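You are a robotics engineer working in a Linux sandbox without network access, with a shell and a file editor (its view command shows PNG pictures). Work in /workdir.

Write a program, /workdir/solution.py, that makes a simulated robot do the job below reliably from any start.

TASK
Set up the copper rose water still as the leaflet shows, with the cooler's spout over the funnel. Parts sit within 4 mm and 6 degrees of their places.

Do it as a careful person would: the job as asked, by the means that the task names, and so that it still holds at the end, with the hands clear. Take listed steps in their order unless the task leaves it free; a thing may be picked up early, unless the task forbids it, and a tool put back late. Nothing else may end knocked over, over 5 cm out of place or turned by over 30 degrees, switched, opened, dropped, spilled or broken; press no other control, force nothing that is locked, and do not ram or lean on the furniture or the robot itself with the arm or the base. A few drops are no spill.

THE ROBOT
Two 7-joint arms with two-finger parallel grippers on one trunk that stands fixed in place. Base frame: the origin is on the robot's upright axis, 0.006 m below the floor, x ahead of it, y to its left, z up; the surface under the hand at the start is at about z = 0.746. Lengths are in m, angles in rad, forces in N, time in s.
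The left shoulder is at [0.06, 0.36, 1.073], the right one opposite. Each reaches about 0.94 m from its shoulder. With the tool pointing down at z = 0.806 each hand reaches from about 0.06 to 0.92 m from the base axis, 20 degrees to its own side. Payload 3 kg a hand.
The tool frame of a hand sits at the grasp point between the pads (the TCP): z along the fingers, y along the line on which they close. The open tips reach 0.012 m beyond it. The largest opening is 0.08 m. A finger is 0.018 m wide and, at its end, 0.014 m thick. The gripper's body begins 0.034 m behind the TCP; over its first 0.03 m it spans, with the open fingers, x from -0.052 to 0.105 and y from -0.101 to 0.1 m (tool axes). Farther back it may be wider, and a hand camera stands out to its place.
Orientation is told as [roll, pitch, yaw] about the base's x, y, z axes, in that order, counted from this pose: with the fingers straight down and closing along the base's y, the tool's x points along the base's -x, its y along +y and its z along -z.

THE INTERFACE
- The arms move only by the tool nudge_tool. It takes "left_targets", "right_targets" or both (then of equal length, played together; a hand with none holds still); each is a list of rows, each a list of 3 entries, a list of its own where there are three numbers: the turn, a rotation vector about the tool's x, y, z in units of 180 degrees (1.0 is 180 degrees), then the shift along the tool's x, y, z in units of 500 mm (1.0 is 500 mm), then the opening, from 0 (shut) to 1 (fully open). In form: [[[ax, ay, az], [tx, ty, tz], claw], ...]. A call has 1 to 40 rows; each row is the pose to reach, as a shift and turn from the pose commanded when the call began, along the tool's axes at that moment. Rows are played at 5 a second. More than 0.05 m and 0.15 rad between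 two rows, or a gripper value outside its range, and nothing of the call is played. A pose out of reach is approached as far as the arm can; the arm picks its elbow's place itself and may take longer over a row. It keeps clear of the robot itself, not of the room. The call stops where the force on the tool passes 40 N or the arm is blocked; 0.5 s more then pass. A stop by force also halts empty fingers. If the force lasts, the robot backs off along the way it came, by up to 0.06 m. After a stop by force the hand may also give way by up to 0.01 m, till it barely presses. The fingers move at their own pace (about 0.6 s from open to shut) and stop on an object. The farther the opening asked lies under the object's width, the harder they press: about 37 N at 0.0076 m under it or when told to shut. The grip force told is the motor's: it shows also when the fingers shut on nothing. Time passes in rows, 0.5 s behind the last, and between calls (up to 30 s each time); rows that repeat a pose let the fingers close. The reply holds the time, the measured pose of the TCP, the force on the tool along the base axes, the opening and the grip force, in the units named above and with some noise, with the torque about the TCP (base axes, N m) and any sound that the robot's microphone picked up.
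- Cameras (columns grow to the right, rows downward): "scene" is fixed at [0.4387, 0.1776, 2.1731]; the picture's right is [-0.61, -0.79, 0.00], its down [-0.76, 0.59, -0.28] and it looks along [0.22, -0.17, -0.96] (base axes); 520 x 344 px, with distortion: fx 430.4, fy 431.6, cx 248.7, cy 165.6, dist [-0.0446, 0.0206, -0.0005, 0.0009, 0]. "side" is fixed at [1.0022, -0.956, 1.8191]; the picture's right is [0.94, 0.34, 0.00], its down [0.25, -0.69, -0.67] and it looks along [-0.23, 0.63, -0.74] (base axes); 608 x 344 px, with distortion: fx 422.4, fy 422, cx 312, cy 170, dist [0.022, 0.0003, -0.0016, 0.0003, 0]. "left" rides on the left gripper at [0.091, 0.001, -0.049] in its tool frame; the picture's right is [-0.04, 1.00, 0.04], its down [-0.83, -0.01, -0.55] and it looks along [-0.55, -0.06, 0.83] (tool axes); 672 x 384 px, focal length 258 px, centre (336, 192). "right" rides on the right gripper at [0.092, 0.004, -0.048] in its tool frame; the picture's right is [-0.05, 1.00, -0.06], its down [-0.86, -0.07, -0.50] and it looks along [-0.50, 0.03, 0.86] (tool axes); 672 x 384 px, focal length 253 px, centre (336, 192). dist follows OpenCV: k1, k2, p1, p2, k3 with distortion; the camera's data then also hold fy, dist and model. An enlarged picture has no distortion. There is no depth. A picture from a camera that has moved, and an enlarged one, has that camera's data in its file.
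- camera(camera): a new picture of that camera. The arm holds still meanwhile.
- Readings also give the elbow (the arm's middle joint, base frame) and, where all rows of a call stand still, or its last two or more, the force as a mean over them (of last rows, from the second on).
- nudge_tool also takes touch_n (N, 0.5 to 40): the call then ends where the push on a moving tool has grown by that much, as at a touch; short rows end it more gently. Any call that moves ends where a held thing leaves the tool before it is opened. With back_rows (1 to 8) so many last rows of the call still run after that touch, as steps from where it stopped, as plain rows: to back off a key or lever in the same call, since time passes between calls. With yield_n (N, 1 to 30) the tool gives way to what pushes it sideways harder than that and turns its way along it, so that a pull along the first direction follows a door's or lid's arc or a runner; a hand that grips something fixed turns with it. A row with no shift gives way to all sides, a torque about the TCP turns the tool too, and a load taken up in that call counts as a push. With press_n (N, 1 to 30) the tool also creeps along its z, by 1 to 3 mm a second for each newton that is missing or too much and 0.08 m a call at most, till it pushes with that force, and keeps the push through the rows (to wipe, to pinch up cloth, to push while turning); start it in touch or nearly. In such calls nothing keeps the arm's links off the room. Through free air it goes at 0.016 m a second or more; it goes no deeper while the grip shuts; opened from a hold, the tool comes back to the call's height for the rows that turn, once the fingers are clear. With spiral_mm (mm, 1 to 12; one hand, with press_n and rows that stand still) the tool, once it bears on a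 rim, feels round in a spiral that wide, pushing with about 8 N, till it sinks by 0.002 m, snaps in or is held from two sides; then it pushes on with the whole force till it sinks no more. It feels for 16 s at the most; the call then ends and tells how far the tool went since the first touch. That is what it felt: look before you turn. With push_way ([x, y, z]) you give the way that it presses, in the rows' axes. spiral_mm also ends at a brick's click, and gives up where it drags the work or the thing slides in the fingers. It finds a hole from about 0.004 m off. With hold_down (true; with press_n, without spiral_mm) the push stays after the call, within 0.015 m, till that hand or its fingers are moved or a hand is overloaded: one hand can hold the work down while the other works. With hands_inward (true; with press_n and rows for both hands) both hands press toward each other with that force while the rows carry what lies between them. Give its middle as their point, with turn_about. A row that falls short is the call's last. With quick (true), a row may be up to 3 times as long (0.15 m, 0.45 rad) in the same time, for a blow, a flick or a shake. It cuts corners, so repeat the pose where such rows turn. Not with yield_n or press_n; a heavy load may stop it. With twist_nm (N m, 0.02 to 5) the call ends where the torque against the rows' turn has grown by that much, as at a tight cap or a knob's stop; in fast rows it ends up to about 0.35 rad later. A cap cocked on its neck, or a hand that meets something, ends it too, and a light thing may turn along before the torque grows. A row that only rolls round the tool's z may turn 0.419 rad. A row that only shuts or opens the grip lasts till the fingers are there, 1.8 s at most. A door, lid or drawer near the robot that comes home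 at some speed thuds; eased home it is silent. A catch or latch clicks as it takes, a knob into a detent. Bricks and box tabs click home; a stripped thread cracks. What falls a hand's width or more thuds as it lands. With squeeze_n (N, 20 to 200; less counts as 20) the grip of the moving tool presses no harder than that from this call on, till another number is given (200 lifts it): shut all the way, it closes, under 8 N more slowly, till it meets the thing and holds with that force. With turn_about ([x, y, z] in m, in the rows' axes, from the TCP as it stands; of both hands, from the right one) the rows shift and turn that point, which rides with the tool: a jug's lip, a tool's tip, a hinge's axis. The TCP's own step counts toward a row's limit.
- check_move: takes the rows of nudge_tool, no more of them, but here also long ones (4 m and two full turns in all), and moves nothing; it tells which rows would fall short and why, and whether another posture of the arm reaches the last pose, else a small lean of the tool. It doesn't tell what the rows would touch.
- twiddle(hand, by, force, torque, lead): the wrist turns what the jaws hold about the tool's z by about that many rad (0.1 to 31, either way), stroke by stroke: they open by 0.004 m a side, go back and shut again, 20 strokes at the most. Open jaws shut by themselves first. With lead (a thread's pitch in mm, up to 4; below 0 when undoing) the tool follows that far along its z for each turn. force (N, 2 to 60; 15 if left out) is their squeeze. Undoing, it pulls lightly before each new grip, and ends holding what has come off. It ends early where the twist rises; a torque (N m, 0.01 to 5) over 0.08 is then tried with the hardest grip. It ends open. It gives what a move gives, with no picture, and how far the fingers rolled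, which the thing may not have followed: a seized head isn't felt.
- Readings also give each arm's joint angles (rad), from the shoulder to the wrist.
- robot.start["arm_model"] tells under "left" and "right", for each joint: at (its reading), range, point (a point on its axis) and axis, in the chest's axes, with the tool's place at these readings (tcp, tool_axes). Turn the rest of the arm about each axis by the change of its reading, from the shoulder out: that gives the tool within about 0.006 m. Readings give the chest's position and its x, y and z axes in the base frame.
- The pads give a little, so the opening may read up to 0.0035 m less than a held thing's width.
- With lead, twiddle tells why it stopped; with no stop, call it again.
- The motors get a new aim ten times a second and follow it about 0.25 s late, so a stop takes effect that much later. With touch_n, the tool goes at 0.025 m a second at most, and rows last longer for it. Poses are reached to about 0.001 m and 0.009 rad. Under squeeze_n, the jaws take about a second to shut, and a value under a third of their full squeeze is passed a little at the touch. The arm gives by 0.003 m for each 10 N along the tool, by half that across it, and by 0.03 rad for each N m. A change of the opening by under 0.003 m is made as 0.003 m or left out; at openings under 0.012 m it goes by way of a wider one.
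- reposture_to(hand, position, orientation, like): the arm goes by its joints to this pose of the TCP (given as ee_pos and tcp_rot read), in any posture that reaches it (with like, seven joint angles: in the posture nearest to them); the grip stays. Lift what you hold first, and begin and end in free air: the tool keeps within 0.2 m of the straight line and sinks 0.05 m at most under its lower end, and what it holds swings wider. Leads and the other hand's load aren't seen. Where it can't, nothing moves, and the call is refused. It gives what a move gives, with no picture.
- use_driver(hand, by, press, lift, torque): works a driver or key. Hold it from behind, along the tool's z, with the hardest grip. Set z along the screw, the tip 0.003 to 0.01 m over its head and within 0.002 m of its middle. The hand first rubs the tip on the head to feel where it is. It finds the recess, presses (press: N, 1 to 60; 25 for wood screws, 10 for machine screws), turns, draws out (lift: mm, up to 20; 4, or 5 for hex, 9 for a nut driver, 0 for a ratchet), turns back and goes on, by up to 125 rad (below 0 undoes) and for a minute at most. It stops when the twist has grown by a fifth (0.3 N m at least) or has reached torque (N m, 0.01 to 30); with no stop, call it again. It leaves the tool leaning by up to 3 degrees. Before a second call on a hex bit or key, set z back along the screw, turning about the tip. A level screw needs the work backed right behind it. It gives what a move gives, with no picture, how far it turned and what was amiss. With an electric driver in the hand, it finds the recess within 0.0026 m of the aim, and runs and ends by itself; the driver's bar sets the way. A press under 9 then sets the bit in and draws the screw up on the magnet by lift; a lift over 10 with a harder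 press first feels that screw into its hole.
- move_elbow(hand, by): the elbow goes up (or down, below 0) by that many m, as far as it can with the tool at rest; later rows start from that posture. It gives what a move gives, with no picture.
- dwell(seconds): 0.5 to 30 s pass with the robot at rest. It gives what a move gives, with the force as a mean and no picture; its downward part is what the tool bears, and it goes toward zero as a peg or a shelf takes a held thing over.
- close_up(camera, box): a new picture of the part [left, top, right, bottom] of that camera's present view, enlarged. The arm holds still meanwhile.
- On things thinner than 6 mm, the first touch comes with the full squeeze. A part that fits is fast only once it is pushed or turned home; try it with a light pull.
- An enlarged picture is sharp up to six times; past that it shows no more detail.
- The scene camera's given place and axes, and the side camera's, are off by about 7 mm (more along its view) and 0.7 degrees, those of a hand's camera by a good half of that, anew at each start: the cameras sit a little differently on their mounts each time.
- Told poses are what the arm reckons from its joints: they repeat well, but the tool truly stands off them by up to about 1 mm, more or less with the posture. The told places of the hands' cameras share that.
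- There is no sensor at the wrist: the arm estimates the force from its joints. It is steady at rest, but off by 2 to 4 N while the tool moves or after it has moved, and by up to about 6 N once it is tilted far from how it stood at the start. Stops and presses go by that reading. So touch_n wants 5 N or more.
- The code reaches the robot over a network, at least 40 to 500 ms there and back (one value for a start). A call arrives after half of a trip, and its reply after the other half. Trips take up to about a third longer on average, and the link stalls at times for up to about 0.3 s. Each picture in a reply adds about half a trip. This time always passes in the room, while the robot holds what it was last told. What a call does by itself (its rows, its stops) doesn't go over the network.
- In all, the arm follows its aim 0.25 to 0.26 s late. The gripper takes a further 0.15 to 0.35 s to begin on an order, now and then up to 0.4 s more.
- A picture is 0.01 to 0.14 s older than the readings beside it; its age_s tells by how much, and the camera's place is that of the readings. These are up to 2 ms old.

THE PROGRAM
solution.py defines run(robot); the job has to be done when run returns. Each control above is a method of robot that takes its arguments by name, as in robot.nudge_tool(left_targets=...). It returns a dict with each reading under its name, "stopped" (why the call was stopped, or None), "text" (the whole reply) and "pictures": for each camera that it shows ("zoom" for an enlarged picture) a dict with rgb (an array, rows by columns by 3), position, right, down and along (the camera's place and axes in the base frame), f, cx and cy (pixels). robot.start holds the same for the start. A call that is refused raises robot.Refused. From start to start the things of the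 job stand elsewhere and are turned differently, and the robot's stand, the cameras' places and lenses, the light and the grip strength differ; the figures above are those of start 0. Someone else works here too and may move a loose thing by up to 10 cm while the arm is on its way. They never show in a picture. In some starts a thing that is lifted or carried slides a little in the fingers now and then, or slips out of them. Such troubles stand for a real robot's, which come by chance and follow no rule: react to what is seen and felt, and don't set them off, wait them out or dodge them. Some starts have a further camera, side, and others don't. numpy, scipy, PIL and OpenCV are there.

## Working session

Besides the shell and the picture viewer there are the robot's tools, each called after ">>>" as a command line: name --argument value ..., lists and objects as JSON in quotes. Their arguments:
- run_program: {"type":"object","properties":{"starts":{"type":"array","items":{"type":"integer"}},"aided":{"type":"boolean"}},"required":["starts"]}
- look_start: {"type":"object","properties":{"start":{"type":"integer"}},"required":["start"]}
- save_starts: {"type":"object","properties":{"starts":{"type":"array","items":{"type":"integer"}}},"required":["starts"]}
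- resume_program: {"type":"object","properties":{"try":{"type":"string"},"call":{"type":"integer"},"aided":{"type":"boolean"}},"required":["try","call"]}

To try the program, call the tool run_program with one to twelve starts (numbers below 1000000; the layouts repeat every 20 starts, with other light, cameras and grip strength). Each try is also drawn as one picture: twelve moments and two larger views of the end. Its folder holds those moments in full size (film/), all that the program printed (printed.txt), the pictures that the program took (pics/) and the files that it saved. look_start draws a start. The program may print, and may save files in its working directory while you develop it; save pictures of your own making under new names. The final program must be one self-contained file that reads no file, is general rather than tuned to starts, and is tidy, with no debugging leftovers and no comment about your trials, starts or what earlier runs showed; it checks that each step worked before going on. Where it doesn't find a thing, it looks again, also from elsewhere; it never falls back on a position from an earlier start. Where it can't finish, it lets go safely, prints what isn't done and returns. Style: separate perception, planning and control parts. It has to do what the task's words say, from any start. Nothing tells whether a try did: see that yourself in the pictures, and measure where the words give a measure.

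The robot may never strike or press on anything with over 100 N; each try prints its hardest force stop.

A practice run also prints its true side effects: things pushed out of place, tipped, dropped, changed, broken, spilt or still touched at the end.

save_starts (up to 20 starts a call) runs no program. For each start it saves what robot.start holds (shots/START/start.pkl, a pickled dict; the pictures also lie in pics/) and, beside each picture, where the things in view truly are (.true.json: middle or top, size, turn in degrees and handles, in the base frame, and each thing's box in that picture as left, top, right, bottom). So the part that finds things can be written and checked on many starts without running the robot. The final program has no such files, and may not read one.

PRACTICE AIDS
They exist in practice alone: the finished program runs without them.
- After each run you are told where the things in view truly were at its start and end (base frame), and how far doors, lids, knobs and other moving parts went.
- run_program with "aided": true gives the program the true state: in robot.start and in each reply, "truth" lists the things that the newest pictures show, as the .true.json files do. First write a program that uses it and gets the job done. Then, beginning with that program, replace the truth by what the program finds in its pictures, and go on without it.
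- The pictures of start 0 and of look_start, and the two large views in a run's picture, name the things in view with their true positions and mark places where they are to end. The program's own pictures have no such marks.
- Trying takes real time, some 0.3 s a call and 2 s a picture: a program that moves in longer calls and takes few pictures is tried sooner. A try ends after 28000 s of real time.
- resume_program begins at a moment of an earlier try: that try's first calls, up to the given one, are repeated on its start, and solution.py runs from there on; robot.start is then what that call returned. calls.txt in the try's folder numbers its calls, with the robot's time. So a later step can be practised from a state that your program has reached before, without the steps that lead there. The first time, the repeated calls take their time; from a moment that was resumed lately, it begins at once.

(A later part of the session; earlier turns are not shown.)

```bash
cd /workdir && ls -la . src tools dev && wc -l src/*.py
```

```text
.:
total 124
drwxr-xr-x  9 agent agent  4096 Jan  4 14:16 .
drwxr-xr-x 22 root  root   4096 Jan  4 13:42 ..
drwxr-xr-x  3 agent agent  4096 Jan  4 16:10 dev
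drwxr-xr-x  2 agent agent  4096 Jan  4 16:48 pics
drwxr-xr-x 48 agent agent  4096 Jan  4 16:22 runs
drwxr-xr-x 26 agent agent  4096 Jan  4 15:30 shots
-rw-r--r--  1 agent agent 83707 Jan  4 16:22 solution.py
drwxr-xr-x  2 agent agent  4096 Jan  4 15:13 src
drwxr-xr-x  3 agent agent  4096 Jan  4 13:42 start0
drwxr-xr-x  2 agent agent  4096 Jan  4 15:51 tools

dev:
total 312
drwxr-xr-x 3 agent agent  4096 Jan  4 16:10 .
drwxr-xr-x 9 agent agent  4096 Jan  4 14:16 ..
-rw-r--r-- 1 agent agent   256 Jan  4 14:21 Mleft.npy
-rw-r--r-- 1 agent agent   256 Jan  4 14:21 Mright.npy
drwxr-xr-x 2 agent agent  4096 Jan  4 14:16 __pycache__
-rw-r--r-- 1 agent agent  4570 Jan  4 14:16 base.py
-rw-r--r-- 1 agent agent  1483 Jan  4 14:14 board.py
-rw-r--r-- 1 agent agent 14024 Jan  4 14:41 boards.pkl
-rw-r--r-- 1 agent agent  1818 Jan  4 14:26 cal2.py
-rw-r--r-- 1 agent agent   821 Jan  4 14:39 cal3.py
-rw-r--r-- 1 agent agent  2284 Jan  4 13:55 calib.py
-rw-r--r-- 1 agent agent  3460 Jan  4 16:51 core.py
-rw-r--r-- 1 agent agent   560 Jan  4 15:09 crop.py
-rw-r--r-- 1 agent agent  2014 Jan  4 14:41 det.py
-rw-r--r-- 1 agent agent  5177 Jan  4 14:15 dims.py
-rw-r--r-- 1 agent agent  2948 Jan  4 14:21 dims2.py
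-rw-r--r-- 1 agent agent  1393 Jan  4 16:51 dims3.py
-rw-r--r-- 1 agent agent  1065 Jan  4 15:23 fits.py
-rw-r--r-- 1 agent agent   923 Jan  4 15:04 lay.py
-rw-r--r-- 1 agent agent   395 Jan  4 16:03 mem.out
-rw-r--r-- 1 agent agent  5126 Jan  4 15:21 plan.out
-rw-r--r-- 1 agent agent  2158 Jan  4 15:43 plan.py
-rw-r--r-- 1 agent agent    72 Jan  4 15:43 plan0.out
-rw-r--r-- 1 agent agent   322 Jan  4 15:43 plan1.out
-rw-r--r-- 1 agent agent  4468 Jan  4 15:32 scene0.pkl
-rw-r--r-- 1 agent agent  4468 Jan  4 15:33 scene1.pkl
-rw-r--r-- 1 agent agent  4468 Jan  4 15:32 scene10.pkl
-rw-r--r-- 1 agent agent  4468 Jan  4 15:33 scene11.pkl
-rw-r--r-- 1 agent agent  4468 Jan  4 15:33 scene12.pkl
-rw-r--r-- 1 agent agent  4468 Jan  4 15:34 scene13.pkl
-rw-r--r-- 1 agent agent  4468 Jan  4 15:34 scene14.pkl
-rw-r--r-- 1 agent agent  4468 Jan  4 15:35 scene15.pkl
-rw-r--r-- 1 agent agent  4468 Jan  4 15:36 scene16.pkl
-rw-r--r-- 1 agent agent  4468 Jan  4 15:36 scene17.pkl
-rw-r--r-- 1 agent agent  4468 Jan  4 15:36 scene18.pkl
-rw-r--r-- 1 agent agent  4468 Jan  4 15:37 scene19.pkl
-rw-r--r-- 1 agent agent  4468 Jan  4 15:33 scene2.pkl
-rw-r--r-- 1 agent agent  4468 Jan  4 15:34 scene3.pkl
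-rw-r--r-- 1 agent agent  4468 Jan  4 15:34 scene4.pkl
-rw-r--r-- 1 agent agent  4468 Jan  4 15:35 scene5.pkl
-rw-r--r-- 1 agent agent  4468 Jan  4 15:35 scene6.pkl
-rw-r--r-- 1 agent agent  4468 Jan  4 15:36 scene7.pkl
-rw-r--r-- 1 agent agent  4468 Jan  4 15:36 scene8.pkl
-rw-r--r-- 1 agent agent  4468 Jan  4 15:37 scene9.pkl
-rw-r--r-- 1 agent agent   759 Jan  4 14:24 survey_run.py
-rw-r--r-- 1 agent agent   462 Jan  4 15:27 t1.py
-rw-r--r-- 1 agent agent   389 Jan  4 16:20 t2.py
-rw-r--r-- 1 agent agent  4990 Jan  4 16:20 tail.py
-rw-r--r-- 1 agent agent   478 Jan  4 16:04 tr.py
-rw-r--r-- 1 agent agent  1543 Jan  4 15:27 why.py
-rw-r--r-- 1 agent agent   828 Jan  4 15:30 x.py

src:
total 112
drwxr-xr-x 2 agent agent  4096 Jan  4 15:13 .
drwxr-xr-x 9 agent agent  4096 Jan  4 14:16 ..
-rw-r--r-- 1 agent agent  2394 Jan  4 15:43 00_head.py
-rw-r--r-- 1 agent agent  8858 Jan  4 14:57 10_solids.py
-rw-r--r-- 1 agent agent  7976 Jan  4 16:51 20_kit.py
-rw-r--r-- 1 agent agent  5145 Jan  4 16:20 25_robot.py
-rw-r--r-- 1 agent agent  8997 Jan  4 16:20 30_fit.py
-rw-r--r-- 1 agent agent  8611 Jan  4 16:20 40_search.py
-rw-r--r-- 1 agent agent  1762 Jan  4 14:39 45_calib.py
-rw-r--r-- 1 agent agent  5814 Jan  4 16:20 50_scene.py
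-rw-r--r-- 1 agent agent 13676 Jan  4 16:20 60_plan.py
-rw-r--r-- 1 agent agent  4461 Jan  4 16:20 70_arm.py
-rw-r--r-- 1 agent agent 11164 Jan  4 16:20 80_job.py

tools:
total 28
drwxr-xr-x 2 agent agent 4096 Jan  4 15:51 .
drwxr-xr-x 9 agent agent 4096 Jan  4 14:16 ..
-rw-r--r-- 1 agent agent  295 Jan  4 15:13 build.py
-rw-r--r-- 1 agent agent  468 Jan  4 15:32 ed.py
-rw-r--r-- 1 agent agent  582 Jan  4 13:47 mont.py
-rw-r--r-- 1 agent agent  375 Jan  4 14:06 show.py
-rwxr-xr-x 1 agent agent  276 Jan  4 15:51 st.sh
   89 src/00_head.py
  208 src/10_solids.py
  133 src/20_kit.py
  109 src/25_robot.py
  177 src/30_fit.py
  156 src/40_search.py
   36 src/45_calib.py
  116 src/50_scene.py
  258 src/60_plan.py
  100 src/70_arm.py
  259 src/80_job.py
 1641 total
```

```bash
cd /workdir && cat src/00_head.py src/10_solids.py src/20_kit.py
```

```text
"""Builds the copper rose water still from its loose parts, in the leaflet's order.

The file has four parts: models of the things, perception, planning and control.
Lengths are in metres, except in the tables of dimensions, which are in millimetres.
A pose is a 4 x 4 matrix in the robot's base frame.
"""
import itertools
from dataclasses import dataclass, field, replace
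from functools import cached_property

import cv2
import numpy as np
from scipy import ndimage
from scipy.spatial.transform import Rotation

MM = 0.001
DEG = np.pi / 180
UP = np.array([0.0, 0.0, 1.0])


class Setback(Exception):
    """Something is not as the plan took it to be."""


def frame(origin=(0, 0, 0), yaw=0.0):
    """The upright pose at origin, turned by yaw."""
    pose = np.eye(4)
    pose[:2, :2] = [[np.cos(yaw), -np.sin(yaw)], [np.sin(yaw), np.cos(yaw)]]
    pose[:3, 3] = origin
    return pose


def displaced(pose, shift, turn=None):
    """The pose shifted, and turned about its own origin, along the base axes."""
    pose = pose.copy()
    pose[:3, 3] += shift
    if turn is not None:
        pose[:3, :3] = Rotation.from_rotvec(turn).as_matrix() @ pose[:3, :3]
    return pose


def inverse(pose):
    return np.linalg.inv(pose)


def carry(pose, points):
    """Points given in a pose's frame, in the base frame."""
    return np.asarray(points) @ pose[:3, :3].T + pose[:3, 3]


def norm(vectors):
    return np.linalg.norm(vectors, axis=-1)


def unit(vectors):
    return vectors / (norm(vectors)[..., None] + 1e-12)


def wrap(angle, period=2 * np.pi):
    return (angle + period / 2) % period - period / 2


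def yaw_of(pose):
    return np.arctan2(pose[1, 0], pose[0, 0])


def tilt_of(pose):
    return np.arccos(np.clip(pose[2, 2], -1, 1))


def grid(*axes):
    """All combinations of the axes' values, one a row."""
    return np.stack(np.meshgrid(*axes, indexing="ij"), -1).reshape(-1, len(axes))


def ramp(value, zero, one):
    return np.clip((value - zero) / (one - zero), 0, 1)


def spread_over(reach, step):
    """Level shifts on a square grid round zero."""
    steps = np.arange(-round(reach / step), round(reach / step) + 1) * step
    return grid(steps, steps, [0.0])


def difference(pose, other):
    """The distance and the angle between two poses."""
    change = inverse(pose) @ other
    return norm(change[:3, 3]), Rotation.from_matrix(change[:3, :3]).magnitude()
# ======================================================================================
# Models: solids
# ======================================================================================
# Each solid tells the edges that it shows to an eye (points, directions, and whether
# an edge is an outline rather than a crease) and how far points lie outside it.


def line_edge(start, end, step, outline):
    count = max(1, int(norm(end - start) / step + 0.37))
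    share = (np.arange(count)[:, None] + 0.5) / count
    return (start + share * (end - start), np.tile(unit(end - start), (count, 1)),
            np.full(count, outline))


def circle_edge(centre, radius, step):
    count = max(10, int(2 * np.pi * radius / step))
    angle = (np.arange(count) + 0.5) * 2 * np.pi / count
    outward = np.stack([np.cos(angle), np.sin(angle), np.zeros(count)], 1)
    return centre + radius * outward, np.cross(UP, outward), outward


def joined(edges):
    return tuple(np.concatenate(column) for column in zip(*edges))


class Lathe:
    """A turned solid, given by its closed (radius, height) section, anticlockwise."""

    def __init__(self, section, at=(0, 0)):
        self.section = np.array(section, float) * MM
        self.at = np.array([*at, 0.0]) * MM
        radius = self.section[:, 0].max()
        self.low = self.at + [-radius, -radius, self.section[:, 1].min()]
        self.high = self.at + [radius, radius, self.section[:, 1].max()]

    def edges(self, eye, step):
        sides = unit(np.roll(self.section, -1, 0) - self.section)
        toward = eye - self.at
        bearing, away = np.arctan2(toward[1], toward[0]), norm(toward[:2]) + 1e-9
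        found = []
        for i, (radius, height) in enumerate(self.section):
            if radius == 0:
                continue
            points, along, outward = circle_edge(self.at + height * UP, radius, step)
            front = [np.sum((eye - points) * (dz * outward - dr * UP), 1) > 0
                     for dr, dz in (sides[i - 1], sides[i])]
            outline = front[0] != front[1]
            keep = outline | (front[0] & (sides[i - 1] @ sides[i] < 0.74))
            found.append((points[keep], along[keep], outline[keep]))
            dr, dz = sides[i]
            graze = (radius + dr / dz * (toward[2] - height)) / away if abs(dz) > 0.05 else 1
            if abs(graze) < 1:
                ends = self.section[[i, (i + 1) % len(sides)]]
                for angle in bearing + np.arccos(graze) * np.array([-1, 1]):
                    line = self.at + ends @ [[np.cos(angle), np.sin(angle), 0], UP]
                    found.append(line_edge(*line, step, True))
        return joined(found)

    @cached_property
    def _distance_table(self):
        cell, rim = 0.2 * MM, 15
        corners = (self.section - [0, self.low[2]]) / cell + [0, rim]
        solid = np.zeros(corners.max(0).astype(int)[::-1] + rim, np.uint8)
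        cv2.fillPoly(solid, [np.round(corners).astype(np.int32)], 1)
        table = ndimage.distance_transform_edt(1 - solid) - ndimage.distance_transform_edt(solid)
        return (table + solid) * cell, cell, rim

    def distance(self, points):
        table, cell, rim = self._distance_table
        column = np.hypot(points[..., 0] - self.at[0], points[..., 1] - self.at[1]) / cell
        row = (points[..., 2] - self.low[2]) / cell + rim
        i, j = np.clip(row, 0, table.shape[0] - 1), np.minimum(column, table.shape[1] - 1)
        near = table[(i + 0.5).astype(int), (j + 0.5).astype(int)]
        return np.copysign(np.hypot(near, np.hypot(row - i, column - j) * cell), near)


class Block:
    """A block with round holes (x, y, radius) in its top."""

    def __init__(self, low, high, holes=()):
        self.low, self.high = np.array(low, float) * MM, np.array(high, float) * MM
        self.holes = np.array(holes, float) * MM

    def edges(self, eye, step):
        bounds = np.array([self.low, self.high])
        front = np.array([eye < self.low, eye > self.high])
        found = []
        for axis, i, j in itertools.product(range(3), (0, 1), (0, 1)):
            u, v = (axis + 1) % 3, (axis + 2) % 3
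            if front[i, u] or front[j, v]:
                line = bounds.copy()
                line[:, u], line[:, v] = bounds[i, u], bounds[j, v]
                found.append(line_edge(*line, step, front[i, u] != front[j, v]))
        for x, y, radius in self.holes:
            points, along, _ = circle_edge(np.array([x, y, self.high[2]]), radius, step)
            found.append((points, along, np.ones(len(points), bool)))
        return joined(found)

    def distance(self, points):
        beyond = np.maximum(self.low - points, points - self.high)
        return norm(np.maximum(beyond, 0)) + np.minimum(beyond.max(-1), 0)


class Tube:
    """A round tube along a path of (x, z) points."""

    def __init__(self, path, radius):
        self.path = np.insert(np.array(path, float), 1, 0, axis=1) * MM
        self.radius = radius * MM
        self.low = self.path.min(0) - self.radius * (1 - UP)
        self.high = self.path.max(0) + self.radius

    def edges(self, eye, step):
        found = []
        for start, end in zip(self.path, self.path[1:]):
            aside = self.radius * unit(np.cross(end - start, eye - start))
            found += [line_edge(start + s, end + s, step, True) for s in (aside, -aside)]
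        return joined(found)

    def distance(self, points):
        gaps = []
        for start, run in zip(self.path, np.diff(self.path, axis=0)):
            share = np.clip((points - start) @ run / (run @ run), 0, 1)
            gaps.append(norm(points - start - share[..., None] * run))
        return np.min(gaps, 0) - self.radius


class Shape:
    """Solids that belong together. The origin is on the upright axis, at the foot.

    The shape looks alike when turned by its period; a round one has none.
    """

    def __init__(self, *solids, colour="warm", period=0):
        self.solids, self.colour, self.period = solids, colour, period * DEG
        self.low = np.min([solid.low for solid in solids], 0)
        self.high = np.max([solid.high for solid in solids], 0)

    def edges(self, eye, step):
        return joined(solid.edges(eye, step) for solid in self.solids)

    def hides(self, points, eye):
        """Which of the points the shape hides from the eye."""
        hidden = np.zeros(len(points), bool)
        ray = unit(eye - points) + 1e-12
        for solid in self.solids:
            cuts = np.array([(solid.low - points) / ray, (solid.high - points) / ray])
            enter, leave = np.maximum(cuts.min(0).max(1), 0), cuts.max(0).min(1)
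            test = np.flatnonzero((leave > enter + 0.3 * MM) & ~hidden)
            depth = enter[test, None] + (leave - enter)[test, None] * np.linspace(0, 1, 48) ** 1.4
            walk = points[test, None] + depth[..., None] * ray[test, None]
            hidden[test] = (solid.distance(walk) < -0.3 * MM).any(1)
        return hidden

    def distance(self, points):
        return np.min([solid.distance(points) for solid in self.solids], 0)

    @cached_property
    def filling(self):
        """Points in the shape, ordered so that any first few are spread all over it."""
        points = grid(*(np.linspace(a + MM, b - MM, min(int((b - a) / (1.8 * MM)), 61))
                        for a, b in zip(self.low, self.high)))
        points = points[self.distance(points) <= 0]
        chosen, gaps = [], np.full(len(points), np.inf)
        for _ in range(120):
            chosen.append(points[gaps.argmax()])
            gaps = np.minimum(gaps, norm(points - chosen[-1]))
        return np.array(chosen)


@dataclass(frozen=True, eq=False)
class Body:
    """A shape at a pose and a scale."""
    shape: Shape
    pose: np.ndarray
    scale: float = 1.0

    def at(self, pose):
        return replace(self, pose=pose)

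    def outer(self, points):
        return carry(self.pose, np.asarray(points) * self.scale)

    def inner(self, points):
        return (points - self.pose[:3, 3]) @ self.pose[:3, :3] / self.scale

    def distance(self, points):
        return self.shape.distance(self.inner(points)) * self.scale

    @property
    def origin(self):
        return self.pose[:3, 3]

    @property
    def corners(self):
        return self.outer(grid(*zip(self.shape.low, self.shape.high)))

    @property
    def middle(self):
        return self.outer((self.shape.low + self.shape.high) / 2)

    def visible_edges(self, eye, step, others=()):
        """The edges that an eye sees past the other bodies, in the shape's frame."""
        edges = self.shape.edges(self.inner(eye), step)
        for body in (self, *others):
            hidden = body.shape.hides(body.inner(self.outer(edges[0])), body.inner(eye))
            edges = tuple(column[~hidden] for column in edges)
        return edges
# ======================================================================================
# Models: the kit. All of it shares one scale, which is measured on the board.
# ======================================================================================

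LEG_PLACES = [(52 * np.cos(a * DEG), 52 * np.sin(a * DEG)) for a in (90, 210, 330)]
PILLAR_X, PHIAL_X, SOCKET_X = 125, 188, 42

BOARD = Shape(
    Block((-75, -70, -22), (220, 70, 0), [(*p, 6) for p in LEG_PLACES] + [(PILLAR_X, 0, 10.1)]),
    Lathe([(24.8, 0), (28.7, 0), (28.7, 7), (26.2, 7), (24.8, 5.6)]),
    Lathe([(17.8, 0), (21.7, 0), (21.7, 7), (19.2, 7), (17.8, 5.6)], (PHIAL_X, 0)), period=360)
BURNER = Shape(Lathe([(0, 0), (22, 0), (24, 2), (24, 20), (20, 24), (8, 24), (8, 32), (7, 33),
                      (3, 33), (3, 39.5), (0, 39.5)]), colour="brass")
LEG = Shape(Lathe([(0, 0), (4.7, 0), (5.9, 1.2), (5.9, 82), (4, 82), (4, 90), (2, 94), (0, 94)]),
            colour="dark")
RING = Shape(Lathe([(35.7, 0), (45.5, 0), (45.5, 9.6), (36.8, 9.6), (35.7, 8.5)]),
             *(Lathe([(4.7, 0), (10, 0), (10, 9.6), (5.9, 9.6), (4.7, 8.4)], place)
               for place in LEG_PLACES), colour="dark", period=120)
BOILER = Shape(Lathe([(0, 0), (31, 0), (35, 4), (35, 12), (42, 12), (44.7, 17.3), (44.7, 40),
                      (29.2, 59), (29.2, 71.8), (27, 71.8), (25.5, 70.3), (25.5, 59), (40, 40),
                      (40, 14), (31, 14), (31, 4), (0, 4)]))
PLATE = Shape(Lathe([(0, 0), (21.8, 0), (23.8, 2), (23.8, 10), (2.9, 10), (2.9, 56), (6.4, 56),
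                     (6.4, 70), (4.4, 72), (0, 72)]), colour="brass")
COLUMN = Shape(Lathe([(20.9, 0), (23.3, 0), (24.8, 1.5), (24.8, 12), (29.3, 12), (29.3, 50.5),
                      (30, 52.5), (30, 55.5), (29.3, 57.5), (29.3, 62), (26.5, 62), (25.3, 60.8),
                      (25.3, 22), (18.8, 22), (18.8, 12), (20.9, 12)]))
PETALS = Shape(Lathe([(0, 0), (22.2, 0), (24.2, 2), (24.2, 25), (22.7, 25), (22.7, 21.4),
                      (3, 21.4), (3, 38), (6.5, 38), (6.5, 52), (4.5, 54), (0, 54)]), colour="red")
DOME = Shape(Lathe([(20.7, 0), (23.3, 0), (24.8, 1.5), (24.8, 12), (28.8, 12), (32.4, 25),
                    (30.2, 31.7), (10, 50), (10, 64), (7.4, 64), (5.4, 62), (5.4, 50), (0, 50),
                    (0, 42), (20.7, 31)]))
PILLAR = Shape(Lathe([(0, 0), (8, 0), (10, 2), (10, 16), (19.9, 16), (19.9, 111), (18.9, 112),
                      (5, 112), (5, 120.5), (3.5, 122), (0, 122)]))
PHIAL = Shape(Lathe([(0, 0), (14.8, 0), (16.8, 2), (16.8, 43), (10, 52.5), (10, 62), (6.1, 62),
                     (6.1, 42), (0, 42)]), colour="blue")
FUNNEL = Shape(Lathe([(0, 0), (3.5, 0), (5, 1.5), (5, 13), (9, 13), (9, 16), (18.8, 28),
                      (18.8, 36), (15.7, 36), (5.4, 17), (0, 17)]), colour="other")
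COOLER = Shape(Lathe([(0, 0), (29.7, 0), (30.7, 1), (30.7, 75), (28, 75), (26.7, 73.7), (26.7, 16),
                      (0, 16)]),
               Tube([(29, 20.5), (59.5, 17.1), (62.6, 13.6), (62.6, 5)], 2.9), period=360)
COIL = Shape(Lathe([(0, 0), (24.2, 0), (25.4, 3), (25.4, 47), (22.8, 49.1), (20.2, 47), (20.2, 2),
                    (7, 2), (7, 71), (10, 71), (10, 85), (7.4, 85), (5.4, 83), (5.4, 71), (0, 71)]))
THERMOMETER = Shape(Lathe([(0, 0), (1.4, 0), (2.4, 1), (2.4, 19), (13.8, 19), (14.7, 19.9),
                           (14.7, 29.2), (13.8, 30.1), (0, 30.1)]), colour="other")
PIPE = Shape(Lathe([(0, 76), (6.9, 76), (6.9, 100.2), (4.4, 100.2), (2.9, 98.7), (2.9, 81), (0, 81)],
                   (SOCKET_X, 0)),
             *(Lathe([(0, z), (3.2, z), (4.7, z + 1.5), (4.7, z + 20.5), (0, z + 20.5)], (x, 0))
               for x, z in ((0, 40.3), (PILLAR_X, 0))),
             Tube([(0, 61), (0, 75.5), (3.3, 81.2), (11.1, 83), (116.3, 52.6), (122.5, 47.2),
                   (PILLAR_X, 40.4), (PILLAR_X, 20.5)], 4.75), period=360)

LEG_RACK = Shape(Block((-65, -25, 0), (65, 25, 25)), period=180)
SMALL_PARTS_RACK = Shape(Block((-100, -30, 0), (100, 30, 23.5)), period=180)
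PIPE_RACK = Shape(Block((-22.5, -30, -4), (147.5, 30, 14)), Block((-17, -17, 14), (17, 17, 54)))
RACKED_PIPE = Shape(*PIPE.solids, *PIPE_RACK.solids, period=360)
LEAFLET = Shape(Block((4, -193, -4), (288, 193, 0)), Block((12, -186, -1), (93, 186, 0)),
                Block((173, -186, -1), (254, 186, 0)))
LEAFLET_LEAN = 61 * DEG
TABLE = Shape(Block((0, -600, -30), (700, 600, 0)))
WALLS = Shape(Block((-130, 670, 0), (800, 900, 1000)), Block((700, -900, 0), (900, 900, 1000)))


@dataclass(frozen=True)
class Joint:
    """A point of a part that belongs on a point of its host."""
    host: str
    on_host: tuple
    on_part: tuple = (0, 0, 0)


def all_round(x=0):
    return tuple((x, 0, yaw) for yaw in range(0, 360, 10))


def round_ring(radius, angles, yaws):
    return tuple((radius * np.cos(angle * DEG), radius * np.sin(angle * DEG), angle + yaw)
                 for angle in angles for yaw in yaws)


@dataclass(frozen=True)
class Hold:
    """A way to grip a part, with the jaws closing level."""
    width: float
    lowest: float                # how far down the part the fingertips may come
    places: tuple = all_round()  # x and y on the part, and the tool's yaw in degrees
    play: float = 10             # by how much the jaws part from it to let go
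    from_inside: bool = False
    cost: float = 0


@dataclass(frozen=True)
class Step:
    """A part and how it is put in place."""
    name: str
    shape: Shape
    joints: list
    depth: float              # how far it goes into or over its hosts
    holds: list
    standing_cost: float = 3  # how unwelcome it is to stand it on the table for a new grip
    fall: float = 0           # how far over its seat it is let go, where the fingers can't follow


LEGS = ("first leg", "second leg", "third leg")
STEPS = (
    Step("burner", BURNER, [Joint("board", (0, 0, 0))], 7, [Hold(48, 8.5), Hold(16, 25, cost=2)]),
    *(Step(name, LEG, [Joint("board", (*place, -18))], 18, [Hold(11.8, 57)], standing_cost=9)
      for name, place in zip(LEGS, LEG_PLACES)),
    Step("ring", RING, [Joint(name, (0, 0, 82), (*place, 0)) for name, place in zip(LEGS, LEG_PLACES)],
         12, [Hold(71.4, 2, from_inside=True),
              Hold(9.8, 2, round_ring(40.6, range(0, 360, 15), (-90, 90)), cost=1.5),
              Hold(20, 2, round_ring(56, (90, 210, 330), (-10, 0, 10, 170, 180, 190)), cost=3)]),
    Step("boiler", BOILER, [Joint("ring", (0, 0, -2.4))], 12, [Hold(58.4, 60)]),
    Step("sieve plate", PLATE, [Joint("boiler", (0, 0, 4))], 68, [Hold(12.8, 61, play=4)], fall=5),
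    Step("column", COLUMN, [Joint("boiler", (0, 0, 59.8))], 12, [Hold(58.6, 34), Hold(58.6, 44, cost=1)]),
    Step("petal sieve", PETALS, [Joint("column", (0, 0, 22))], 40, [Hold(13, 42.5, play=5)]),
    Step("dome", DOME, [Joint("column", (0, 0, 50))], 12, [Hold(20, 51)]),
    Step("phial", PHIAL, [Joint("board", (PHIAL_X, 0, 0))], 7, [Hold(33.6, 29), Hold(20, 53, cost=2)]),
    Step("pillar", PILLAR, [Joint("board", (PILLAR_X, 0, -16))], 16, [Hold(39.8, 92)],
         standing_cost=9),
    Step("funnel", FUNNEL, [Joint("phial", (0, 0, 49))], 13, [Hold(37.6, 23)], standing_cost=12),
    Step("cooler", COOLER, [Joint("pillar", (0, 0, 112))], 10, [Hold(61.4, 46), Hold(61.4, 55, cost=1)]),
    Step("coil", COIL, [Joint("cooler", (0, 0, 16))], 59, [Hold(20, 69)]),
    Step("pipe", PIPE, [Joint("dome", (0, 0, 50), (0, 0, 40)),
                        Joint("coil", (0, 0, 71), (PILLAR_X, 0, 0))],
         14, [Hold(13.8, 87, all_round(SOCKET_X)), Hold(9.4, 51, ((85, 0, 0), (85, 0, 180)), cost=3)],
         standing_cost=np.inf),
    Step("thermometer", THERMOMETER, [Joint("pipe", (SOCKET_X, 0, 81))], 19, [Hold(29.4, 21)],
         standing_cost=np.inf),
)
BOARD_STEP = Step("board", BOARD, [], 0, [Hold(57.4, 1.5), Hold(43.4, 1.5, all_round(PHIAL_X))])
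RACK_SLOTS = {"pillar": (-65, 0, 7), "funnel": (5, 0, 11), "thermometer": (70, 0, 5)}
LEG_SLOTS = ((-45, 0, 4), (0, 0, 4), (45, 0, 4))
RACKED = (*LEGS, *RACK_SLOTS, "pipe")
```

```bash
cd /workdir && cat src/25_robot.py src/30_fit.py
```

```text
# ======================================================================================
# Models: the robot
# ======================================================================================

SIDES = {"left": 1, "right": -1}
FULL_OPENING = 0.08
FINGERTIP_THICKNESS = 0.014
PAD_MIDDLE = 0.003
POINTING_DOWN = np.diag([-1.0, 1.0, -1.0])
FINGER = Shape(Block((-9.3, 0, -5), (9.3, 14, 11)), Block((-10, 5, -22), (10, 21, -5)),
               Block((-10.5, 10, -38), (10.5, 27, -22)))
OPEN_FINGERTIPS = Shape(*(Block((-9.3, min(ys), -4.7), (9.3, max(ys), 9.7))
                          for ys in ((40.4, 49), (49, 54), (-40.4, -49), (-49, -54))))
PARKED_ARM = Shape(Block((-350, -110, -20), (70, 110, 400)))


def tool_poses(values):
    """Tool poses from rows of x, y, z, roll, pitch and yaw."""
    values = np.atleast_2d(values)
    poses = np.tile(np.eye(4), (len(values), 1, 1))
    poses[:, :3, :3] = Rotation.from_euler("xyz", values[:, 3:]).as_matrix() @ POINTING_DOWN
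    poses[:, :3, 3] = values[:, :3]
    return poses


def parking(side):
    """Where a hand waits, out of the other one's way."""
    return np.array([0.42, 0.33 * SIDES[side], 1.08])


def fingers(tool, width):
    return [Body(FINGER, tool @ frame(yaw=yaw) @ frame((0, width / 2, 0))) for yaw in (0, np.pi)]


def hand_balls(width):
    """Balls (x, y, z, radius) that cover the hand; all but the fingertips have a margin."""
    finger = np.vstack([grid([-7.3, 0, 7.3], [2, 12], [10, -2], [2]),
                        [[0, 7, 4, 7], [0, 13, -15, 11], [0, 18, -29, 13]]])
    finger[:, 1] += width / 2 / MM
    body = [grid([-11, 11], np.linspace(-92, 92, 11), [-48], [15]),
            grid([0], np.linspace(-72, 72, 5), [-82], [38]), grid([-41], [-8, 8], [-62, -80], [17]),
            [[91, 0, -49, 25], [70, 0, -65, 12], [50, 0, -75, 12]],
            grid([0], [0], [-130, -170, -210, -250], [56])]
    return np.vstack([finger, finger * [1, -1, 1, 1], *body]) * MM


class Linkage:
    """Where an arm's links stand for given tool poses, with the elbow kept up."""
    UPPER_ARM, FOREARM, WRIST_OFFSET, HAND = 0.3266, 0.3928, 0.088, 0.207
    LONGEST = 0.714
    ROLL_MIDDLE, ROLL_RANGE = -0.785, 2.65

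    def __init__(self, side, start):
        self.sign = SIDES[side]
        self.shoulder = np.add(start["chest position"], start["arm_model"][side]["point"][0])

    def joints(self, poses):
        """The elbow, the wrist, and the direction from the wrist to the tool's axis."""
        axis = poses[:, :3, 2]
        flange, elbow = poses[:, :3, 3] - self.HAND * axis, self.shoulder
        for _ in range(3):
            offset = unit(np.cross(np.cross(axis, flange - elbow), axis))
            wrist = flange - self.WRIST_OFFSET * offset
            span, way = norm(wrist - self.shoulder)[:, None], unit(wrist - self.shoulder)
            out = np.minimum((span ** 2 + self.UPPER_ARM ** 2 - self.FOREARM ** 2) / (2 * span),
                             self.UPPER_ARM)
            rise = np.sqrt(self.UPPER_ARM ** 2 - out ** 2)
            elbow = self.shoulder + out * way + rise * unit(UP - way * way[:, 2:])
        return elbow, wrist, offset

    def spare_reach(self, poses):
        return self.LONGEST - norm(self.joints(poses)[1] - self.shoulder)

    def spare_turn(self, poses):
        """How far the wrist's joints are from their stops and from lining up."""
        elbow, wrist, offset = self.joints(poses)
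        along_x, along_y, _ = np.einsum("ni,nij->jn", offset, poses[:, :3, :3])
        roll = self.sign * np.arctan2(-along_y, -along_x)
        bend = np.arccos(np.sum(unit(wrist - elbow) * poses[:, :3, 2], 1))
        return np.minimum(self.ROLL_RANGE - abs(wrap(roll - self.ROLL_MIDDLE)), bend - 0.5)

    def within_reach(self, poses):
        """The poses, drawn in toward the shoulder as far as need be."""
        poses = poses.copy()
        for _ in range(4):
            inward = unit((self.shoulder - poses[:, :3, 3]) * (1 - UP))
            poses[:, :3, 3] += inward * np.maximum(-self.spare_reach(poses), 0)[:, None]
        return poses

    def forearm_balls(self, poses):
        elbow, wrist, _ = self.joints(poses)
        shares = np.linspace(0, 0.75, 6)[:, None]
        return wrist[:, None] + shares * (elbow - wrist)[:, None], np.full(6, 0.085)

    def values(self, pose):
        """A pose as x, y, z, roll, pitch and the yaw that lies within the wrist's range."""
        angles = Rotation.from_matrix(pose[:3, :3] @ POINTING_DOWN).as_euler("xyz")
        way = pose[:3, 3] - self.shoulder
        middle = np.arctan2(way[1], way[0]) + self.sign * self.ROLL_MIDDLE
        return np.array([*pose[:3, 3], *angles[:2], middle + wrap(angles[2] - middle)])

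    def line(self, *poses, step):
        """Tool poses in short steps from the first pose through the others."""
        corners = [self.values(pose) for pose in poses]
        values = []
        for start, end in zip(corners, corners[1:]):
            count = int(max(norm((end - start)[:3]) / step, norm((end - start)[3:]) / 0.12)) + 1
            values.extend(np.linspace(start, end, count + 1)[1:])
        return tool_poses(values)
# ======================================================================================
# Perception: pictures, and fitting models to their edges
# ======================================================================================

SEEN = 0.45  # the share of a body's outline that must be found to trust its fit


class View:
    """A picture with its camera's pose (x right, y down, z ahead)."""
    DIRECTIONS = 12
    BLACK = 40
    TONES = np.array([[1 / 3, 1.5, 0.5], [1 / 3, -1.5, 0.5], [1 / 3, 0, -1]], np.float32)

    def __init__(self, picture, mount=np.eye(4), screens=()):
        axes = np.stack([picture["right"], picture["down"], picture["along"]], 1)
        self.told = frame(picture["position"])
        self.told[:3, :3] = Rotation.from_matrix(axes).as_matrix()
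        self.pose = self.told @ mount
        self.rgb = np.ascontiguousarray(picture["rgb"], np.uint8)
        self.size = np.array(self.rgb.shape[1::-1])
        self.focal = picture["f"]
        self.centre = np.array([picture["cx"], picture["cy"]]) - 0.5
        self.screens = tuple(screens)
        self._responses = {}

    @property
    def eye(self):
        return self.pose[:3, 3]

    def project(self, points, pose=None):
        pose = self.pose if pose is None else pose
        local = (points - pose[:3, 3]) @ pose[:3, :3]
        return self.centre + self.focal * local[..., :2] / np.maximum(local[..., 2:], 1e-3)

    def shows(self, pixels, margin=2):
        return np.all((pixels >= margin) & (pixels <= self.size - 1 - margin), -1)

    def pixel_size(self, point):
        """How long a pixel is at the point's depth."""
        return max((point - self.eye) @ self.pose[:3, 2], 0.03) / self.focal

    @cached_property
    def smooth(self):
        return cv2.GaussianBlur(self.rgb.astype(np.float32), (0, 0), 0.7) + self.BLACK

    @cached_property
    def unscreened(self):
        """1 where the picture shows the room, 0 where the hand or its load may hide it."""
        mask = np.zeros(self.rgb.shape[:2], np.uint8)
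        for body in self.screens:
            for solid in body.shape.solids:
                corners = self.project(body.outer(grid(*zip(solid.low, solid.high))))
                cv2.fillConvexPoly(mask, cv2.convexHull(corners.astype(np.int32)), 1)
        return np.pad(1 - cv2.dilate(mask, np.ones((21, 21)))[1:-1, 1:-1], 1)

    def lookup(self, points):
        """The row and column at which each point shows, held within the picture."""
        pixels = np.clip(self.project(points) + 0.5, 0, self.size - 1).astype(int)
        return pixels[..., 1], pixels[..., 0]

    def response(self, slack):
        """For each direction, how clearly an edge passes within slack pixels (0 to 255)."""
        if slack not in self._responses:
            tones = cv2.GaussianBlur(np.log(self.smooth) @ self.TONES, (0, 0), 0.3 + 0.3 * slack)
            dx, dy = (cv2.Sobel(tones, -1, *order, scale=1 / 8) for order in ((1, 0), (0, 1)))
            cos, sin = (dx * dx - dy * dy).sum(2), (2 * dx * dy).sum(2)
            power = np.hypot(cos, sin) + 1e-12
            clarity = power / (power + (0.04 / (1 + 0.25 * slack)) ** 2)
            spread = cv2.getStructuringElement(cv2.MORPH_ELLIPSE, (2 * slack + 1,) * 2)
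            maps = []
            for angle in np.arange(self.DIRECTIONS, dtype=np.float32) * 2 * np.pi / self.DIRECTIONS:
                agree = np.maximum(cos * np.cos(angle) + sin * np.sin(angle), 0) / power
                maps.append(cv2.GaussianBlur(cv2.dilate(clarity * agree ** 4, spread),
                                             (0, 0), 0.3 + 0.5 * slack))
            self._responses[slack] = np.uint8(255 * np.array(maps))
        return self._responses[slack]

    def trace(self, body, step, others=()):
        """A body's visible edges: points of its shape, pixels, normals and outline flags."""
        points, along, outline = body.visible_edges(self.eye, step, (*self.screens, *others))
        pixels = self.project(body.outer(points))
        run = self.project(body.outer(points + 0.1 * MM * along)) - pixels
        return points, pixels, unit(run[:, ::-1] * [1, -1]), outline


class EdgeMatch:
    """A body's edge points in one view, each with the picture's edges that pass near it."""

    def __init__(self, view, body, reach, others=()):
        self.view, self.pixel = view, view.pixel_size(body.middle)
        span = int(reach / self.pixel) + 4
        traced = view.trace(body, np.clip(5 * self.pixel, MM, 4 * MM), others)
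        keep = view.shows(traced[1], 4)
        self.points, self.pixels, self.normals, self.outline = (c[keep] for c in traced)
        self.offsets = self.strengths = np.zeros((0, 1))
        if keep.any():
            self._find_edges(span)

    def _find_edges(self, span):
        steps = np.arange(-span - 2, span + 3)
        across = self.pixels[:, None] + steps[:, None] * self.normals[:, None]
        beside = self.normals[:, None, ::-1] * [1, -1]
        profile = np.mean([cv2.remap(self.view.smooth, (across + k * beside).astype(np.float32),
                                     None, cv2.INTER_LINEAR, borderMode=cv2.BORDER_REPLICATE)
                           for k in (-2, -1, 0, 1, 2)], 0)
        rise, level = (profile[:, 2:] - profile[:, :-2]) / 2, profile[:, 2:-2]
        before, here, after = (norm(slope / level @ View.TONES)
                               for slope in (rise[:, :-2], rise[:, 1:-1], rise[:, 2:]))
        peaks = np.where((here > before) & (here >= after) & (here > 0.010), here, 0)
        place = steps[2:-2] + 0.5 * (before - after) / np.minimum(before - 2 * here + after, -1e-9)
        best = np.argsort(-peaks, 1)[:, :6]
        peaks = np.take_along_axis(peaks, best, 1)
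        self.strengths = peaks ** 2 / (peaks ** 2 + 0.022 ** 2)
        self.offsets = np.where(peaks > 0, np.take_along_axis(place, best, 1), 1e3)

    def shift(self, body, camera=None):
        """How far each point has moved along its normal, in pixels."""
        moved = self.view.project(body.outer(self.points), camera) - self.pixels
        return np.sum(moved * self.normals, 1)

    def nearest(self, shift, tolerance):
        """For each point, the way to its likeliest edge in pixels, and the trust in it."""
        gaps = self.offsets - shift[:, None]
        trust = self.strengths * np.exp(-0.5 * (gaps / max(tolerance / self.pixel, 0.9)) ** 2)
        rows, best = np.arange(len(gaps)), trust.argmax(1)
        return gaps[rows, best], trust[rows, best]


def fit_edges(views, model, spread, reach, others=()):
    """Finds the parameters with which a model's edges lie on those of the pictures.

    model(parameters, view) gives a body and the camera's pose; spread tells how far each
    parameter may be from zero. Returns the parameters, their standard errors, and the
    share of the outline that was found.
    """
    spread = np.asarray(spread, float)
    free = np.diag(spread)[spread > 0]
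    values, normal, found = np.zeros(len(free)), np.eye(len(free)), []
    for tolerance in np.geomspace(max(reach / 2, 0.4 * MM), 0.25 * MM, 4):
        matches = [EdgeMatch(view, _as_seen(view, *model(values @ free, view)), 3 * tolerance,
                             others) for view in views]
        for _ in range(6):
            normal, pull, found = np.eye(len(free)), -values, []
            for match in matches:
                shifts = [match.shift(*model((values + nudge) @ free, match.view))
                          for nudge in (0, *0.01 * np.eye(len(free)))]
                slopes = (np.array(shifts[1:]) - shifts[0]) / 0.01
                gaps, trust = match.nearest(shifts[0], tolerance)
                weight = trust * np.where(match.outline, 1, 0.4)
                weight /= max(tolerance / match.pixel, 1.0) ** 2 * 4
                normal += (slopes * weight) @ slopes.T
                pull = pull + slopes @ (weight * gaps)
                found.append(match.nearest(shifts[0], 0.5 * MM)[1][match.outline])
            values = values + np.linalg.solve(normal, pull)
    found = np.concatenate(found)
    errors = np.sqrt(np.diag(np.linalg.inv(normal))) @ free
    return values @ free, errors, found.sum() / max(len(found), 20)


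def _as_seen(view, body, camera):
    """The body that looks in the view as the given one would look from the given camera."""
    return body.at(view.pose @ inverse(camera) @ body.pose)


def fit_body(views, body, shift, turn, reach=2 * MM, others=(), pivot=None):
    """Refines a body's pose; shift and turn tell how far off it may be along a pivot's axes.

    Returns the body and the share of its outline that was found.
    """
    pivot = frame(body.origin) if pivot is None else pivot
    local = inverse(pivot) @ body.pose

    def model(values, view):
        return body.at(pivot @ displaced(np.eye(4), values[:3], values[3:]) @ local), view.pose

    values, _, quality = fit_edges(views, model, [*shift, *turn], reach, others)
    return model(values, views[0])[0], quality
```

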